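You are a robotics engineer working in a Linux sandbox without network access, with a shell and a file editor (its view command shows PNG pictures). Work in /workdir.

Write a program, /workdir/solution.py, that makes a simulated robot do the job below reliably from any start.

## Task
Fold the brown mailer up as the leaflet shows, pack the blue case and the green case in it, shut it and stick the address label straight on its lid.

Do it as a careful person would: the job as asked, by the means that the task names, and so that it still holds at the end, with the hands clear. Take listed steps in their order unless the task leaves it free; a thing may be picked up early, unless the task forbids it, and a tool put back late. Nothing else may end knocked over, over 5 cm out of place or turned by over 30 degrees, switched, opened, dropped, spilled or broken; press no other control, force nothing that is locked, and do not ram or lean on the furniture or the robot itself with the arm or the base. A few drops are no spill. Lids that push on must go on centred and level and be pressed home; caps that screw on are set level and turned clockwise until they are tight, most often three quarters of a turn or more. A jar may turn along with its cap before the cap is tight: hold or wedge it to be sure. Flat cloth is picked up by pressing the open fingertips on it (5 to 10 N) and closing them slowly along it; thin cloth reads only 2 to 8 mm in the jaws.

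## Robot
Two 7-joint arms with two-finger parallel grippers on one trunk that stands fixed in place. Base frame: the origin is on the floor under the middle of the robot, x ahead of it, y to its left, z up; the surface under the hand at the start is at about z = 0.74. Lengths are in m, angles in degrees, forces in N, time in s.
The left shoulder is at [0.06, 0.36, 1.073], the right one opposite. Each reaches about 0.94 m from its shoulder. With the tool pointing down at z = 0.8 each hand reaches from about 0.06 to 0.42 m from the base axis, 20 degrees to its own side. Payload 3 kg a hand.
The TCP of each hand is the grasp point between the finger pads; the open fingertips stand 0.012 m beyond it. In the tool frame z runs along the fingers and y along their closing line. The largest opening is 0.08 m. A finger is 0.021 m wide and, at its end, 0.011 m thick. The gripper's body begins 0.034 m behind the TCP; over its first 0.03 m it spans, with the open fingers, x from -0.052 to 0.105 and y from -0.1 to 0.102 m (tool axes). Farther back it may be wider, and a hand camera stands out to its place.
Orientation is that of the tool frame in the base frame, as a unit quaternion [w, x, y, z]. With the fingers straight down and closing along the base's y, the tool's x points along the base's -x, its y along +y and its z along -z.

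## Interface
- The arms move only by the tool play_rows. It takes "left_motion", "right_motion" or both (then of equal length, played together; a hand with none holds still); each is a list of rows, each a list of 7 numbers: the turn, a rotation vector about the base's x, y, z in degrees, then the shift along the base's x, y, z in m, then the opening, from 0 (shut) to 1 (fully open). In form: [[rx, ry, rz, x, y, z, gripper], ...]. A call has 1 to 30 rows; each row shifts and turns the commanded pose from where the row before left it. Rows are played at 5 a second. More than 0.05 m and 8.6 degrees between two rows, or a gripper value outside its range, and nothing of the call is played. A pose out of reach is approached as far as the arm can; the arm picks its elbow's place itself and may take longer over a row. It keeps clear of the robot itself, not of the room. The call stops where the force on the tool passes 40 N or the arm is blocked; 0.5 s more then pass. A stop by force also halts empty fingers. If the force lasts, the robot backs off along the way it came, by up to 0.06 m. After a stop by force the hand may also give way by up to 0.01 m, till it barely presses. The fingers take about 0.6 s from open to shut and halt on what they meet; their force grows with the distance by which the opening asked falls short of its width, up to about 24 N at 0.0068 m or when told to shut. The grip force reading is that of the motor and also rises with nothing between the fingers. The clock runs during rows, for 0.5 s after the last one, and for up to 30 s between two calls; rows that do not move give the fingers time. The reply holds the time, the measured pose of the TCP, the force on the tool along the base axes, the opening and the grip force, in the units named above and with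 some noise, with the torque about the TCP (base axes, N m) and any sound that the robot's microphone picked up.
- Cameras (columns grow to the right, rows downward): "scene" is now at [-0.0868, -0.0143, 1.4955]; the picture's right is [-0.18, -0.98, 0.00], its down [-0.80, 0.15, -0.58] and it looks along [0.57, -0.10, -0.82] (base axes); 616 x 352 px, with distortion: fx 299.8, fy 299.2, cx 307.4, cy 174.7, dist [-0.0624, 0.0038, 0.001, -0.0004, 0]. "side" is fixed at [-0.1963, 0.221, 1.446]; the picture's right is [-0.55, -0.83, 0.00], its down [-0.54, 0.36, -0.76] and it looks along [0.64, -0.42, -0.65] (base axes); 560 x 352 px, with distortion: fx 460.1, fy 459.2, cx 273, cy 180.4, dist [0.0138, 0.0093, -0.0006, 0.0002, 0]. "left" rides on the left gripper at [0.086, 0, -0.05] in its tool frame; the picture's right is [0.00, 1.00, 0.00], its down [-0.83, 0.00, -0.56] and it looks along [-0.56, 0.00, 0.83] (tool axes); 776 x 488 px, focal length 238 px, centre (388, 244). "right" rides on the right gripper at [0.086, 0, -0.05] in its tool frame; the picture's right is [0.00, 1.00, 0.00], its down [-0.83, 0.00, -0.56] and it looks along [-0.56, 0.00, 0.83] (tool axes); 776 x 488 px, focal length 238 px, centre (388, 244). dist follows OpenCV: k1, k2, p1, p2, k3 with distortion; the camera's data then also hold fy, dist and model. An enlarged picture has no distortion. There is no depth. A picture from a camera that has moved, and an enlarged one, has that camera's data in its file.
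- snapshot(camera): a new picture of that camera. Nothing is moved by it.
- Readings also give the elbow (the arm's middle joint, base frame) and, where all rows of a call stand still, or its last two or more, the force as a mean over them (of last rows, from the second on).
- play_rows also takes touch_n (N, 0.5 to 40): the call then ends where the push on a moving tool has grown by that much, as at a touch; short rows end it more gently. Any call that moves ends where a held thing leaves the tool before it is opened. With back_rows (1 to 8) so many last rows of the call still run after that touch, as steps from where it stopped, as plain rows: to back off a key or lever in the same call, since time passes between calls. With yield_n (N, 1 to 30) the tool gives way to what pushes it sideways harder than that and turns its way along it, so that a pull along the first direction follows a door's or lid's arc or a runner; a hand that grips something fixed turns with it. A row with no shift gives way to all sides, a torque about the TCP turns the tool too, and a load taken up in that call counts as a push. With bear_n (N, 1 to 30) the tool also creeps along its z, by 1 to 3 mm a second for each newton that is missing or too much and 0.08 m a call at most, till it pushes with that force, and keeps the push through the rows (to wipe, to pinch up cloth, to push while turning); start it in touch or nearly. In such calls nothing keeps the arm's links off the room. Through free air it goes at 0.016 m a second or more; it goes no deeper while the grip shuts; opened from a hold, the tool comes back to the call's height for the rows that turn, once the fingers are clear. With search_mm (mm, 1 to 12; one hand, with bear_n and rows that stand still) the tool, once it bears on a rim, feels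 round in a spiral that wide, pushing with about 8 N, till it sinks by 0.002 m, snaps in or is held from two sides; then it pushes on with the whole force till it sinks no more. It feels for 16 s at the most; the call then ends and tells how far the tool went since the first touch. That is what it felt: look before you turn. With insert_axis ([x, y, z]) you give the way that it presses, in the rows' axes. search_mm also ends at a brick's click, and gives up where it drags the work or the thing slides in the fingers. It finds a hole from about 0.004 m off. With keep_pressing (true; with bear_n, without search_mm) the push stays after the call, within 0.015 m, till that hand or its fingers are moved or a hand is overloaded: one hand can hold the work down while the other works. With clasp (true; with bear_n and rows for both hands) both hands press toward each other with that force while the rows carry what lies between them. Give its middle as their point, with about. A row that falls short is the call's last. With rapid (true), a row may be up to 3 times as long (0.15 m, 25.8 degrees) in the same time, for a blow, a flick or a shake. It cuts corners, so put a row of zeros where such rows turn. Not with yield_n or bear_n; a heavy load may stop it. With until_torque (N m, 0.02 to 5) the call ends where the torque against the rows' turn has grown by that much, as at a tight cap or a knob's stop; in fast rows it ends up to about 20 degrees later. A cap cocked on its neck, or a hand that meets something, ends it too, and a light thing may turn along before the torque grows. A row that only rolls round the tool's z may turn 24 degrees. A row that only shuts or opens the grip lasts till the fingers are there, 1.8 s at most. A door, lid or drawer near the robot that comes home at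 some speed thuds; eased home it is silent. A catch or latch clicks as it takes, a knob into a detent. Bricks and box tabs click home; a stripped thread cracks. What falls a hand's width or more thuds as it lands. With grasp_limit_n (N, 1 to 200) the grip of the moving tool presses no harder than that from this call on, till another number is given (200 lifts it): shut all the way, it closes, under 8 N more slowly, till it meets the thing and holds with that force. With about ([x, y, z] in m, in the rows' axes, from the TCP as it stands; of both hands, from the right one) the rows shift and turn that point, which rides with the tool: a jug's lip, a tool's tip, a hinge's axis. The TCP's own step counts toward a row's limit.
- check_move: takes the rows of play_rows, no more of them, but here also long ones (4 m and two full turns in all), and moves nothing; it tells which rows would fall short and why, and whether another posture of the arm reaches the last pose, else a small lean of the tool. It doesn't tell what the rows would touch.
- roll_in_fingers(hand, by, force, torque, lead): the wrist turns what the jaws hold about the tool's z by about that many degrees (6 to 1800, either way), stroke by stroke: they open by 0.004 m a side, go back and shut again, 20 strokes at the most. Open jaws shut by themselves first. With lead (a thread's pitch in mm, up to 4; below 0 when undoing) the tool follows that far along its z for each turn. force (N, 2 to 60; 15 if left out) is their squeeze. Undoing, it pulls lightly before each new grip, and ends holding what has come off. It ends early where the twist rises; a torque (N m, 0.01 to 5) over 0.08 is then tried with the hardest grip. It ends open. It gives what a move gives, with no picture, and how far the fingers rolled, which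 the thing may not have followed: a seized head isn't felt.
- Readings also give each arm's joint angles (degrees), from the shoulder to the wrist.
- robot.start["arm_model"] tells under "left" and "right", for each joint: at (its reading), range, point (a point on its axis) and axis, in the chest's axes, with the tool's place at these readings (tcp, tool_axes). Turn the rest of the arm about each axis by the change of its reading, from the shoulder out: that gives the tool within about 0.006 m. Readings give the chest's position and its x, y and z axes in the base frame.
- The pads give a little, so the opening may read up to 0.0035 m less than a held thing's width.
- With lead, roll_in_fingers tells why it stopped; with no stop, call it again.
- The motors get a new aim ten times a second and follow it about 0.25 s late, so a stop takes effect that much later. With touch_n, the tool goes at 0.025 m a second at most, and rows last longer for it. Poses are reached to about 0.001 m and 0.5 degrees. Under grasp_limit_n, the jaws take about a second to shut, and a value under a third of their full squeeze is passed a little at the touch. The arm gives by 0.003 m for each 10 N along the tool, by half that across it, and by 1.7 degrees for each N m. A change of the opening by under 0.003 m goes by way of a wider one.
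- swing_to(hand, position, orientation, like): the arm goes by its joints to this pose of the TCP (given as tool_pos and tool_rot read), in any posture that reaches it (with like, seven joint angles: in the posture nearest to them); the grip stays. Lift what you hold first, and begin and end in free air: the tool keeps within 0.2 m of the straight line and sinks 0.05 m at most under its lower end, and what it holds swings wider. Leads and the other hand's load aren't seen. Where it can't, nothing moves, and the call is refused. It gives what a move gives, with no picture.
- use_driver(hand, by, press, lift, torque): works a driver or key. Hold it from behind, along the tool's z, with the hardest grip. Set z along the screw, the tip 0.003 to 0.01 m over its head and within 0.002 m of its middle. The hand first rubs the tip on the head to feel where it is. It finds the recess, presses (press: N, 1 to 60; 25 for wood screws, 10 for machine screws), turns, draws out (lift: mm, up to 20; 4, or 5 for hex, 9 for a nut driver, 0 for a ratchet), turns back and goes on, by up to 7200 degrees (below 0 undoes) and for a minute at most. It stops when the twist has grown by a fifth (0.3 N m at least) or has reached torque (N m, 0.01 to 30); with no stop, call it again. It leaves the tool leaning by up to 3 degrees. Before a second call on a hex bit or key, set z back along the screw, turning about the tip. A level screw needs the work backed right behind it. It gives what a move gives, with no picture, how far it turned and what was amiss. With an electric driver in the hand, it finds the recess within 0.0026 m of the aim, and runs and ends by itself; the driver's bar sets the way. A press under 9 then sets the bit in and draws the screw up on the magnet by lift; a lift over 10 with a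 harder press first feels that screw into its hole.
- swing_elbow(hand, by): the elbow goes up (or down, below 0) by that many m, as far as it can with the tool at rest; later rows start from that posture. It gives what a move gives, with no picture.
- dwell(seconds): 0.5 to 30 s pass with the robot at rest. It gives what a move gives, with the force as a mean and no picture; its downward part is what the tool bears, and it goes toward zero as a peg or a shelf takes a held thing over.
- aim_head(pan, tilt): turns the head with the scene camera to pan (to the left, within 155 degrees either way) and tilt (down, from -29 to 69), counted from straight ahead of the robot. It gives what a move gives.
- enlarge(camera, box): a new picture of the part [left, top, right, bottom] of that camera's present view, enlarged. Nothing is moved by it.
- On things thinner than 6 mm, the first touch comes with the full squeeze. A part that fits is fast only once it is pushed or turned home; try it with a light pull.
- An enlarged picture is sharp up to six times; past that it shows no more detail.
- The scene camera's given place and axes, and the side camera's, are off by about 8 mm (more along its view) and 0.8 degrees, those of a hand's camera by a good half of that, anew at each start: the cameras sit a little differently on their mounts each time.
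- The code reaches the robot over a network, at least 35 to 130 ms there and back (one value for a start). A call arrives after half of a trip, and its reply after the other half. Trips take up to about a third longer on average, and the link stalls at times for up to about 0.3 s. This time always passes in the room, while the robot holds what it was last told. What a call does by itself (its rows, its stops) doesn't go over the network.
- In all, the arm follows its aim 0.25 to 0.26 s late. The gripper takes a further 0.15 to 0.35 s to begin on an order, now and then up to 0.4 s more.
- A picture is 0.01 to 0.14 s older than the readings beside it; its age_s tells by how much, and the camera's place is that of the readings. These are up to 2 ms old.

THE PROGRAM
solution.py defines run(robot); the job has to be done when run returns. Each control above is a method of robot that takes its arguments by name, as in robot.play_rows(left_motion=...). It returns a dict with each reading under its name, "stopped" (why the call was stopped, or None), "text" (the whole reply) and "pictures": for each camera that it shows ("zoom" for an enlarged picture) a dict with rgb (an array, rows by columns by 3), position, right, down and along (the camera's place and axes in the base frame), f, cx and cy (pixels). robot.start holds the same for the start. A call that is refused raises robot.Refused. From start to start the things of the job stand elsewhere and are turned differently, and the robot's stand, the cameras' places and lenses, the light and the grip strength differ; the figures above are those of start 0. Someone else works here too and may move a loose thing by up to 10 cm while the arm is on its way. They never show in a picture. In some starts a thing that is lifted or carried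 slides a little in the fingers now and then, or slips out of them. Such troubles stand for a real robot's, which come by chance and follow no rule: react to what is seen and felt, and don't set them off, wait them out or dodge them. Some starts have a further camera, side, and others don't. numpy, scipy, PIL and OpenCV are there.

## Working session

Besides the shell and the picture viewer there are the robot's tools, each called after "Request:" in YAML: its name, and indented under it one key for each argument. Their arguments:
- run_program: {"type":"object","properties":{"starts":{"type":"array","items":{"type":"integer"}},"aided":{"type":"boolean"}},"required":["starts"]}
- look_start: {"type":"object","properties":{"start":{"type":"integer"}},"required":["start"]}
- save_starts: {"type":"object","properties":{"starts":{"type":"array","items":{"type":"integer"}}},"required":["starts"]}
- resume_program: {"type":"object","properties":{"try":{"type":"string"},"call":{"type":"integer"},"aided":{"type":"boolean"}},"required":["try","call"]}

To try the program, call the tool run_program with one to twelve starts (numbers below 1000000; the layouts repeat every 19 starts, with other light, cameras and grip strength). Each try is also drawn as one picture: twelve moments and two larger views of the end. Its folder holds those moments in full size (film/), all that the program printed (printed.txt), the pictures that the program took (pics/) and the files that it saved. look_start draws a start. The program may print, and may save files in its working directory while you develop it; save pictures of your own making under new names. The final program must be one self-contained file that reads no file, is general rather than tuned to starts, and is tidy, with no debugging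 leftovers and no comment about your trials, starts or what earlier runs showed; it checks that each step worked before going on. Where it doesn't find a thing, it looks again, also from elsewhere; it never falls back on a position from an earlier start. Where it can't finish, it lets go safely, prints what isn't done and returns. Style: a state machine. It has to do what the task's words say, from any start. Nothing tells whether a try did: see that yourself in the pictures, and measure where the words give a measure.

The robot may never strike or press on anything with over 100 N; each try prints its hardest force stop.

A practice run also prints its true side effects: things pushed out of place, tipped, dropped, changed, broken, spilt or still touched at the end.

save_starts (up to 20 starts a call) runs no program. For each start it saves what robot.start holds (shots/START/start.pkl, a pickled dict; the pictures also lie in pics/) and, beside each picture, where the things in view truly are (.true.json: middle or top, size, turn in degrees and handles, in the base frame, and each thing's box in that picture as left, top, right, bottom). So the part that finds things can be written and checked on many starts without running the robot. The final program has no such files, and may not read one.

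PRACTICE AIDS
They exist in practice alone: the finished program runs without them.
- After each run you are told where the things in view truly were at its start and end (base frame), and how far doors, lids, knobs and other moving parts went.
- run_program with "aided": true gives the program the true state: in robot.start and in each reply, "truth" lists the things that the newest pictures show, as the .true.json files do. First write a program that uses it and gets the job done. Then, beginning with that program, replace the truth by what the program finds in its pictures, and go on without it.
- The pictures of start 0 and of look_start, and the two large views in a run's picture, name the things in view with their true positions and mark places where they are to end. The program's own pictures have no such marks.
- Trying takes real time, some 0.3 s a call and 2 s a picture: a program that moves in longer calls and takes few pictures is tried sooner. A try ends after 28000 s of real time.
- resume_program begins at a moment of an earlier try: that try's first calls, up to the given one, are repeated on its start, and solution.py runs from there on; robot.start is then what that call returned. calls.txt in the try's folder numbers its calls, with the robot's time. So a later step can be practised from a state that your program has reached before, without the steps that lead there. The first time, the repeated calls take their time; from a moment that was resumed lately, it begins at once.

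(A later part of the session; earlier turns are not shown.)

```bash
cd /workdir; cat dev/t.py dev/t1.py dev/dbg.py dev/pipe.py dev/mk.sh dev/stub.py dev/lay.py dev/pr.sh dev/mont.py
```

```text
"""harness: exec library + mock"""
import sys,io,contextlib,re; sys.path.insert(0,'/workdir/dev')
from mock import Mock,FULL
for f in('core.py','kin.py','shape.py','fold.py'): exec(compile(open('/workdir/dev/'+f).read(),f,'exec'))
np.set_printoptions(precision=1,suppress=True,linewidth=200)
class MockEyes:
    def __init__(s,r,err): s.r=r; s.err=err; s.check_mailer()
    def check_mailer(s):
        t=s.r.truth()[0]; S=Site(vec(*t['centre'][:2],.74),t['yaw']); s.site=Site(S.point((*s.err[:2],0)),S.yaw+s.err[2]); s.angles={FULL[k]:v for k,v in s.r.ang().items()}
    def slopes(s): return s.angles['back wall'],s.angles['back wall']+s.angles['lid']
    def case(s,i): t=s.r.truth()[1+i]; return Site(vec(*t['centre'][:2],.74),t['yaw'])
def simple_swing(self,hand,pose,then): self.swing_to(hand,pose,np.zeros(7)); REC.append((hand,'swing',pose,then))
Hands.swing=simple_swing; REC=[]
_play=Hands.play; VERB=[0]
def play(self,paths,*a,**k):
    f=sys._getframe(1)
    while f.f_code.co_name in('move','move_both','bear','play','carry'): f=f.f_back
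    for h,p in paths.items(): REC.extend((h,f.f_code.co_name,x,None) for x in p)
    out=_play(self,paths,*a,**k)
    if VERB[0] and f.f_code.co_name not in('travel','fly_over','hold','land','let_go'): self.robot.log('%s:%d w%.1f'%(f.f_code.co_name[:9],f.f_lineno,self.width(next(iter(paths)))))
    return out
Hands.play=play
def setup(err=(0,0,0),**kw):
    r=Mock(c=(.5,0),yaw=-90,edge=.2,**kw); H=Hands(r); E=MockEyes(r,err); G.r=r; G.E=E; return r,Worker(H,E,'left'),Worker(H,E,'right')
class G: pass
def par(f,jobs):
    import multiprocessing as mp
    global _w
    def _w(j):
        o=io.StringIO()
        with contextlib.redirect_stdout(o):
            try: f(*j)
            except Trouble as e: print('TROUBLE',e); G.r.log('x')
        return '%s\n%s'%(j,o.getvalue())
    with mp.Pool(2) as p:
        for s in p.imap(_w,jobs): print(s,end='',flush=True)
def boxed(err=(0,0,0),packed=False,cases=(),now={},**sets):
    S=dict(fw=76,bw=76,lid=12,tuck=-8,rfe=88,lfe=88,rbe=88,lbe=88,row=47,low=47,rwt=47,lwt=47,riw=58,liw=58); S.update(sets)
    r,L,R=setup(err,sets=S,now={**dict(fw=89,bw=89,row=89.5,low=89.5,rwt=90,lwt=90,riw=90.5,liw=90.5),**now},cases=[(.504,0,.7512,-90),(.504,0,.7674,-90)] if packed else cases)
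    log=r.log
    def short(t):
        o=io.StringIO()
        with contextlib.redirect_stdout(o): log(t)
        print(re.sub(r' ([lr]([fb]e|ow|wt|iw))=\S+|latch','',o.getvalue()),end='')
    r.log=short; return r,L,R
exec(open('/workdir/dev/t.py').read())
import pickle
def f(err):
    r,L,R=setup(err,cases=[(.7,.3,.7482,-70),(.6,.35,.7482,-100)]); E=G.E
    def do(name,g,*a): n=len(REC); out=g(*a); E.check_mailer(); r.log(name); OPS.append((name,E.site,REC[n:])); return out
    OPS=[]
    do('hold base',L.hold,'base'); do('raise front',R.raise_flap,FRONT_WALL,OUTWARD,60,7)
    do('hold flap',L.hold,'flap'); do('raise tuck',R.raise_flap,TUCK_FLAP,OUTWARD,60,7); do('draw',R.draw_back_wall)
    do('crease b',R.crease_wall,1); do('crease f',R.crease_wall,-1); do('ear f',R.fold_ear,-1); do('ear b',R.fold_ear,1)
    L.let_go(); do('hold flap',R.hold,'flap'); do('ear f',L.fold_ear,-1); do('ear b',L.fold_ear,1)
    do('raise',L.raise_flap,SIDE_FLAP,FRONT,44,4); do('roll',L.roll_side); do('square b',L.square_wall,1); do('square f',L.square_wall,-1)
    R.let_go(); do('hold wall',L.hold,'wall'); do('raise',R.raise_flap,SIDE_FLAP,FRONT,44,4); do('roll',R.roll_side)
    L.let_go(); do('hold wall',R.hold,'wall')
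    for i,(dip,y) in enumerate(((22,0),(12,3))):
        L.take_case(lambda:E.case(i)); do('pack',L.pack_case,dip,y); print([(E.site.local(vec(*t['centre'])),round(wrap(t['yaw']-E.site.yaw,180))) for t in r.truth()[1:3]])
    do('wing',L.fold_wing); R.let_go(); do('hold front',L.hold,"wall's front"); do('wing',R.fold_wing)
    do('hold corner',L.hold,'corner'); do('crease tuck',R.crease_tuck); b=do('tip',R.tip_lid); do('let go',L.let_go); do('tuck in',R.tuck_in,b)
    pickle.dump([(n,(S.origin,S.yaw),[(h,w,(p.p,p.R,p.width),t and (t.p,t.R,t.width)) for h,w,p,t in rec]) for n,S,rec in OPS],open('/tmp/ops.pkl','wb'))
par(f,eval(sys.argv[1]))


np.set_printoptions(precision=1,suppress=True,linewidth=220)
class D: pass
def short(n): return {'lid':'lid','tuck flap':'tuck'}.get(n[13:],''.join(w[0] for w in n[13:].split()))
def truth(cam=None):
    R=D.H.robot
    if type(R).__name__=='Mock': T=R.truth()
    else:
        T=D.H.reply.get('truth') or []
        if cam: T=R.snapshot(camera=cam).get('truth') or []
    for t in T: D.T[t['name']+(str(round(t['centre'][1],1)) if t['name']=='case' else '')]=t
    return T
def locate(cam='scene'):
    T={t['name']:t for t in truth(cam)}; t=T.get('brown mailer') or D.T['brown mailer']; c=vec(*t['centre']); yaw=t['yaw']
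    for k in('outer wall','inner wall'):
        if 'brown mailer left '+k in T and 'brown mailer right '+k in T and 'pivot' in T['brown mailer left '+k] and not t.get('exact'):
            d=vec(*T['brown mailer right '+k]['pivot'])-T['brown mailer left '+k]['pivot']; yaw=(yaw+np.degrees(np.arctan2(d[1],d[0])))/2
    D.S=Site(vec(c[0],c[1],.74),yaw); return D.S
def note(what,hand=None,look=False):
    H=D.H; S=D.S; s='%-8s t=%.0f'%(what,H.reply['clock'])
    if hand:
        m=H.measured(hand); s+=' %s p%s e%s F%s T%s w%.1f'%(hand[0],S.local(m.p),S.components(m.p-H.aim[hand].p)*1000,S.components(H.force(hand)),S.components(H.torque(hand))*100,H.width(hand))
        if what=='travel': s+=' q%s elbow%s'%(np.round(H.reply[hand+'_joint angles']).astype(int),np.round(np.array(H.reply.get(hand+'_elbow',0))*100))
    snd=[l for l in H.heard[getattr(D,'n',0):].split('\n') if 'sound' in l or 'click' in l or 'left the' in l]; D.n=len(H.heard)
    if type(H.robot).__name__=='Mock':
        if look: H.robot.log(what)
        return
    print(s,snd or '',end='' if look else '\n')
    if look:
        if look is True and D.pics: zoom()
        T=truth(look if look in HANDS else hand if (D.cam or look=='now') and hand else None)
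        if look is True and D.pics: T=T+D.Z
        T=T+[dict(name='brown mailer B W',now=bw_of(t,T)) for t in T if t['name'].endswith('back ear') and t['now']>80 and any(u['name']=='brown mailer' for u in T)][:1]
        print(' |',' '.join('%s=%.0f'%kv for kv in {short(t['name']):t['now'] for t in T if 'now' in t and abs(t['now'])>1}.items()),*['@%s %.0f %.0f'%(S.local(vec(*t['centre'])).round(),wrap(t['yaw']-S.yaw),t['tilt']) for t in T if t['name']=='brown mailer'][-1:])
def zoom(P=None,size=.2,cam='scene'):
    if type(D.H.robot).__name__=='Mock': return
    R=D.H.robot; c=D.cams.get(cam) or D.cams.setdefault(cam,R.snapshot(camera=cam)['pictures'][cam])
    d=(D.S.point((0,20,40)) if P is None else P)-c['position']; z=d@c['along']; u=c['f']*(d@c['right'])/z+c['cx']; v=c['f']*(d@c['down'])/z+c['cy']
    Hh,W=c['rgb'].shape[:2]; w=c['f']*size/z; h=w*Hh/W
    D.Z=R.enlarge(camera=cam,box=[int(max(0,u-w)),int(max(0,v-h)),int(min(W,u+w)),int(min(Hh,v+h))]).get('truth') or []
MODEL={'left': {'at': [20.43, -3.72, 5.09, 125.94, 0.39, 57.77, 25.32], 'range': [[-164.0, 164.0], [-99.0, 99.0], [-164.0, 164.0], [6.0, 174.0], [-164.0, 164.0], [-33.0, 179.0], [-209.0, 119.0]], 'point': [[0.06, 0.36, 0.0], [0.06, 0.36, 0.0], [0.0408, 0.3672, 0.3153], [0.1151, 0.3317, 0.3207], [0.4483, 0.1735, 0.1856], [0.4483, 0.1735, 0.1856], [0.5278, 0.1359, 0.0786]], 'axis': [[0.0, 0.0, -1.0], [0.3491, 0.9371, 0.0], [0.0608, -0.0227, -0.9979], [0.4307, 0.9025, 0.0058], [-0.7647, 0.3615, 0.5334], [0.4274, 0.9041, 0.0], [0.0, 0.0, 1.0]], 'slides': [False, False, False, False, False, False, False], 'tcp': [0.5278, 0.1359, -0.0214], 'tool_axes': [[-1.0, -0.0003, 0.0], [-0.0003, 1.0, 0.0], [0.0, 0.0, -1.0]]}, 'right': {'at': [3.0, -0.87, 0.99, 130.07, 0.02, 50.8, 3.96], 'range': [[-164.0, 164.0], [-99.0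, 99.0], [-164.0, 164.0], [6.0, 174.0], [-164.0, 164.0], [-33.0, 179.0], [-209.0, 119.0]], 'point': [[0.06, -0.36, 0.0], [0.06, -0.36, 0.0], [0.0552, -0.3603, 0.316], [0.1375, -0.3545, 0.3172], [0.4864, -0.3302, 0.1385], [0.4864, -0.3302, 0.1385], [0.5742, -0.3241, 0.0315]], 'axis': [[0.0, 0.0, 1.0], [-0.0524, 0.9986, 0.0], [-0.0152, -0.0008, 0.9999], [-0.0696, 0.9976, -0.0003], [0.7731, 0.0538, -0.632], [-0.0694, 0.9976, 0.0], [0.0001, 0.0, -1.0]], 'slides': [False, False, False, False, False, False, False], 'tcp': [0.5742, -0.3241, -0.0685], 'tool_axes': [[-1.0, -0.0003, -0.0001], [-0.0003, 1.0, 0.0], [0.0001, 0.0, -1.0]]}}
def run(robot):
    robot.start.setdefault('arm_model',MODEL)
    D.T={}; D.cams={}; D.Z=[]; D.pics=True; D.cam=False; D.H=Hands(robot); D.F=Folder(D.H); locate('scene')
    try: main(D.H,D.F,D.S)
    except (Trouble,robot.Refused) as e:
        print('TROUBLE',e,[l[:200] for l in D.H.reply['text'].split('\n') if not l.startswith(('clock','left_','right_','chest','head'))]); note('trouble','left'); note('trouble','right',True)
def here(side=1): truth('right' if side>0 else 'left'); return locate('scene').facing(side)
def tries(H,f,side,*a,n=4):
    for k in range(n):
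        try: return f(here(side),*a)
        except Trouble as e:
            print('RETRY',str(e)[:260]); h=hand_at(side)
            if k==n-1: raise
            H.move(h,H.aim[h].opened(max(H.aim[h].width,H.width(h)+6))); H.move(h,H.aim[h].raised(30))
LEAN=10
def crease(H,F,flap,side=1,least=22):
    for k in range(7):
        try: tries(H,F.rock_flap,side,flap,OUTWARD,n=1)
        except Trouble: h=hand_at(side); H.move(h,H.aim[h].raised(25),grasp_limit_n=200)
        truth(hand_at(side)) if 'brown mailer '+flap.name not in D.T else 0
        if D.T.get('brown mailer '+flap.name,{}).get('now',0)>=least: return
def probe(hand,site):
    H=D.H; R=H.robot
    if not hasattr(R,'check_move') or getattr(D,'probed',None)==hand: return
    D.probed=hand; o=HANDS[hand=='left']; print('GAP now',H.arms[hand].gap(H.joints(hand),H.arms[o],H.joints(o)))
    try: print('PROBE',R.check_move(**{hand+'_motion':[[0,0,0,*(site.vector(INWARD)*.01),H.aim[hand].width/80]]*10})['text'][:500])
    except R.Refused as e: print('PROBE refused',str(e)[:400])
def bw_of(t,T):
    b=[u for u in T if u['name']=='brown mailer'][-1]; y=Site(vec(*b['centre']),b['yaw']).local(vec(*t['centre']))[1]
    th=np.linspace(-10,60,71); return 90-np.interp(y,45.6-20.5*cos(th)+29.6*sin(th),th)
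LEAN=10
def ang(n): return D.T.get('brown mailer '+n,{}).get('now',0)
def hold(H,F,side,wall='flap'):
    h=hand_at(side)
    if getattr(D,'held',None)==(h,wall):
        if H.force(h)[2]>12: return
        print('REHOLD',H.force(h)); H.move(h,H.aim[h].raised(25))
    getattr(F,'hold_'+wall)(here(side)); D.held=(h,wall)
def step(H,F,name,f,side,*a,wall='flap',ok=lambda:True,n=2,look='now'):
    h=hand_at(side)
    for k in range(n):
        hold(H,F,-side,wall)
        try:
            f(here(side),*a); note(name,h,look)
            if ok(): return
        except Trouble as e:
            print('RETRY',str(e)[:260]); H.move(h,H.aim[h].opened(max(H.aim[h].width,H.width(h)+6))); H.move(h,H.aim[h].backed(30))
    raise Trouble(name+' failed')
def side(H,F,s,wall):
    n='left' if s<0 else 'right'
    step(H,F,'RAISE',F.raise_flap,s,SIDE_FLAP,FRONT,4,wall=wall,n=3,ok=lambda:ang(n+' wall top')+ang(n+' inner wall')+ang(n+' outer wall')>18)
    step(H,F,'ROLL',F.roll_side,s,wall=wall,n=1,look=True)
def move_case(H,F,c,yaw,to,yaw2):
    S=Site(vec(*c,.74),wrap(yaw,180),-1); cam=S.components(vec(-1,1,0)); cam=vec(np.sign(cam[0]),0,0)
    p=S.grip((0,0,4),DOWN,cam,80); F.travel(S,p.raised(30),100); H.move('left',p,step=10); H.move('left',p.opened(0),rest=2); note('case','left')
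    q=Site(vec(*to,.74),yaw2,-1).grip((0,0,5),DOWN,cam,0); H.move('left',p.opened(0).raised(35),q.raised(35),q.raised(15),patience=0,step=25); H.move('left',q,step=5); H.move('left',q.opened(80)); H.move('left',q.opened(80).raised(100))
def arrange(H,F,goal,trials):
    for k in range(9):
        S=here(); d=goal.point(MIDDLE)-S.point(MIDDLE); a=wrap(goal.yaw-S.yaw); n,pace=trials[k%len(trials)]
        if np.linalg.norm(d)<.015 and abs(a)<5: break
        if np.linalg.norm(d)>.06: by=0; shift=d/.75; F.drag(S,{'right':-unit(d)*.03},shift,0,n,pace)
        else:
            by=np.clip(a/.75,-80,80); u=turn(UP,-by/2)@vec(0,.105,0); shift=d/.75
            F.drag(S,{'left':u,'right':-u},shift,by,n,pace)
        T=here(); print('DRAG',n,pace,'hand',shift*1000,by,'card',(T.point(MIDDLE)-S.point(MIDDLE))*1000,wrap(T.yaw-S.yaw),'t',H.reply['clock'])
def walls(H,F,S):
    step(H,F,'RAISE',F.raise_flap,1,FRONT_WALL,OUTWARD,7,wall='base',n=4,ok=lambda:ang('front wall')>24)
    F.let_go(S.facing(-1))
    step(H,F,'RAISE',F.raise_flap,1,TUCK_FLAP,OUTWARD,7,n=4,ok=lambda:ang('tuck flap')>18)
    step(H,F,'BACK',F.fold_back_wall,1)
    step(H,F,'FRONT',F.fold_front_wall,1)
    for end,n in((-1,'front'),(1,'back')): step(H,F,'EAR',F.fold_ear,1,end,ok=lambda:ang('right %s ear'%n)>60 or ang('right %s ear'%n)==0)
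    F.let_go(S.facing(-1))
    for end,n in((-1,'front'),(1,'back')): step(H,F,'EAR',F.fold_ear,-1,end,ok=lambda:ang('left %s ear'%n)>60 or ang('left %s ear'%n)==0)
    side(H,F,-1,'flap')
    F.let_go(S.facing(1))
    side(H,F,1,'wall')
    F.let_go(S.facing(-1)); note('END','right',True)
def shape(what='shape'):
    S=here(); Z={}
    for at in ((0,60,60),(0,80,165)):
        zoom(S.point(at),.035); Z.update({t['name']:t for t in D.Z})
    D.T.update(Z)
    print(what,'t=%.0f'%D.H.reply['clock'],' '.join('%s=%.0f'%(short(t['name']),t['now']) for t in Z.values() if 'now' in t),'site',S.origin*1000,'%.1f'%S.yaw)
    b=ang('back wall'); return b,b+ang('lid')
def wing(H,F,s):
    hold(H,F,-s,'wall'); b,l=shape()
    F.fold_wing(here(s),vec(WALL_Y+WALL*cos(b),HINGE_Z+WALL*sin(b)),l); shape('WING')
def pack(H,F,level):
    c=D.cases.pop(0)
    S=Site(vec(*c['centre'][:2],.74),wrap(c['yaw']+90,180)-90,-1)
    p=S.grip((22,0,6),DOWN,OUTWARD,80); F.travel(S,p.raised(30),230); H.move('left',p,step=10); H.move('left',p.opened(0),rest=2); note('case','left')
    B=here(-1); H.move('left',p.opened(0).raised(130),B.grip((130,-52,136),DOWN,OUTWARD,0),patience=0,step=25)
    F.lower_case(B,level); print([(B.local(vec(*t['centre'])),round(wrap(t['yaw']-B.yaw,180)),t['tilt']) for t in truth('left') if t['name']=='case']); shape('PACKED')
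def guard(H,f,*a):
    try: f(*a); return True
    except (Trouble,H.robot.Refused) as e:
        print('FAILED',f.__name__,str(e)[:300]); note('trouble','left'); note('trouble','right',True)
def close(H,F):
    hold(H,F,-1,'corner'); b,l=shape()
    F.crease_tuck(here(),np.degrees(np.arctan2(WALL*sin(b)+LID*sin(l),WALL*cos(b)+LID*cos(l)))); b,l=shape('CREASED')
    S=here(); F.tip_lid(S,b,l,ang('tuck flap')); F.let_go(S.facing(-1)); note('free','right',True); F.tuck_in(S,b); shape('CLOSED')
#!/bin/bash
cd /workdir/dev; cat core.py kin.py fold.py dbg.py "$@" > ../solution.py
python /workdir/dev/stub.py
import pickle,json,runpy,sys,numpy as np,io,contextlib,ast
from scipy.spatial.transform import Rotation as Rot
class R:
    class Refused(Exception): pass
    def __init__(s,n=8):
        s.start=pickle.load(open(f'/workdir/shots/{n}/start.pkl','rb')); T=s.start['truth']=json.load(open(f'/workdir/shots/{n}/pics/000_scene.true.json'))['things']
        s.start['arm_model']=ast.literal_eval(open('/workdir/runs/002_start4/printed.txt').read().split('\n')[1])
        T+=[dict(name='brown mailer '+k,now=20.) for k in('front wall','tuck flap','left inner wall','right inner wall')]
        s.s=dict(s.start); s.s['text']=''; s.s['stopped']=None; s.n=0
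    def play_rows(s,**k):
        s.n+=1; s.s=dict(s.s)
        for h in('left','right'):
            rows=k.get(h+'_motion',[]); assert len(rows)<=30
            for r in rows:
                assert np.linalg.norm(r[:3])<=8.6 and np.linalg.norm(r[3:6])<=0.05 and 0<=r[6]<=1,r
                s.s[h+'_tool_pos']=np.array(s.s[h+'_tool_pos'])+r[3:6]; q=s.s[h+'_tool_rot']
                q=(Rot.from_rotvec(r[:3],degrees=True)*Rot.from_quat([*q[1:],q[0]])).as_quat(); s.s[h+'_tool_rot']=[q[3],*q[:3]]; s.s[h+'_gripper_width']=r[6]*.08
        return s.s
    def enlarge(s,**k): return dict(s.s,pictures={'zoom':s.start['pictures']['scene']})
    def __getattr__(s,n): return lambda **k:s.s
r=R(); o=io.StringIO()
with contextlib.redirect_stdout(o): runpy.run_path('/workdir/solution.py')['run'](r)
print('stub ok',r.n,[l[:100] for l in o.getvalue().split('\n') if 'TROUBLE' in l])
import json,glob,numpy as np
EDGE=[.25,.40,.33,.33,.20,.28,.50,.36,.39,.24,.40,.42,.41,.46,.27,.29,.40,.42,.39]
def things(k):
    T={}
    for f in glob.glob('/workdir/shots/%d/pics/*.true.json'%k):
        for t in json.load(open(f))['things']:
            c=t.get('centre') or t.get('middle') or t.get('top'); T[(t['name'],round(c[0],2),round(c[1],2))]=dict(t,c=c)
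    return list(T.values())
if __name__=='__main__':
  for k in np.argsort(EDGE):
    T=things(k); g=lambda n:[t for t in T if t['name']==n]
    f=g('label feeder'); m=g('brown mailer'); s='%2d edge %.2f'%(k,EDGE[k])
    for n in('label feeder','address label','brown mailer','case'): s+=' %s '%n[:5]+' '.join('(%.2f %.2f %4.0f)'%(*t['c'][:2],t['yaw']) for t in g(n))
    s+=' pin '+' '.join('(%.2f %.2f)'%tuple(t['c'][:2]) for t in g('guide pin'))
    print(s)
#!/bin/bash
d=$(ls -d /workdir/runs/${1:-*}* | tail -1); grep -v '^travel' $d/printed.txt | cut -c1-${2:-215}
import sys,glob,os,cv2,numpy as np
# usage: mont.py rundir [cols] [scale] [first:last] [pattern]
d=sys.argv[1]
if not os.path.isdir(d): d=sorted(glob.glob('/workdir/runs/'+('*' if d=='last' else d+'*')),key=lambda p:(int(os.path.basename(p).split('_')[0])))[-1]
cols=int(sys.argv[2]) if len(sys.argv)>2 else 3
sc=float(sys.argv[3]) if len(sys.argv)>3 else 1
fs=sorted([f for f in glob.glob(d+'/pics/*'+(sys.argv[5] if len(sys.argv)>5 else '')+'*.png') if not os.path.basename(f).startswith('000_')],key=lambda f:int(os.path.basename(f).split('_')[0]))
if len(sys.argv)>4: fs=eval('fs[%s]'%sys.argv[4]) if ':' in sys.argv[4] else [fs[int(i)] for i in sys.argv[4].split(',') if i]
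w,h=int(616*sc),int(370*sc)
W=np.zeros((h*((len(fs)+cols-1)//cols),w*cols,3),np.uint8)
for j,f in enumerate(fs):
    i=cv2.imread(f); k=min(w/i.shape[1],h/i.shape[0]); i=cv2.resize(i,None,fx=k,fy=k,interpolation=cv2.INTER_AREA if k<1 else cv2.INTER_CUBIC)[:h,:w]
    i=np.clip(255*(i/max(60,np.percentile(i,99)))**0.8,0,255).astype(np.uint8)
    cv2.putText(i,os.path.basename(f)[:-4],(3,14),0,0.5,(0,255,255),1)
    W[(j//cols)*h:(j//cols)*h+i.shape[0],(j%cols)*w:(j%cols)*w+i.shape[1]]=i
cv2.imwrite('/tmp/m.png',W); print(d,len(fs))
```

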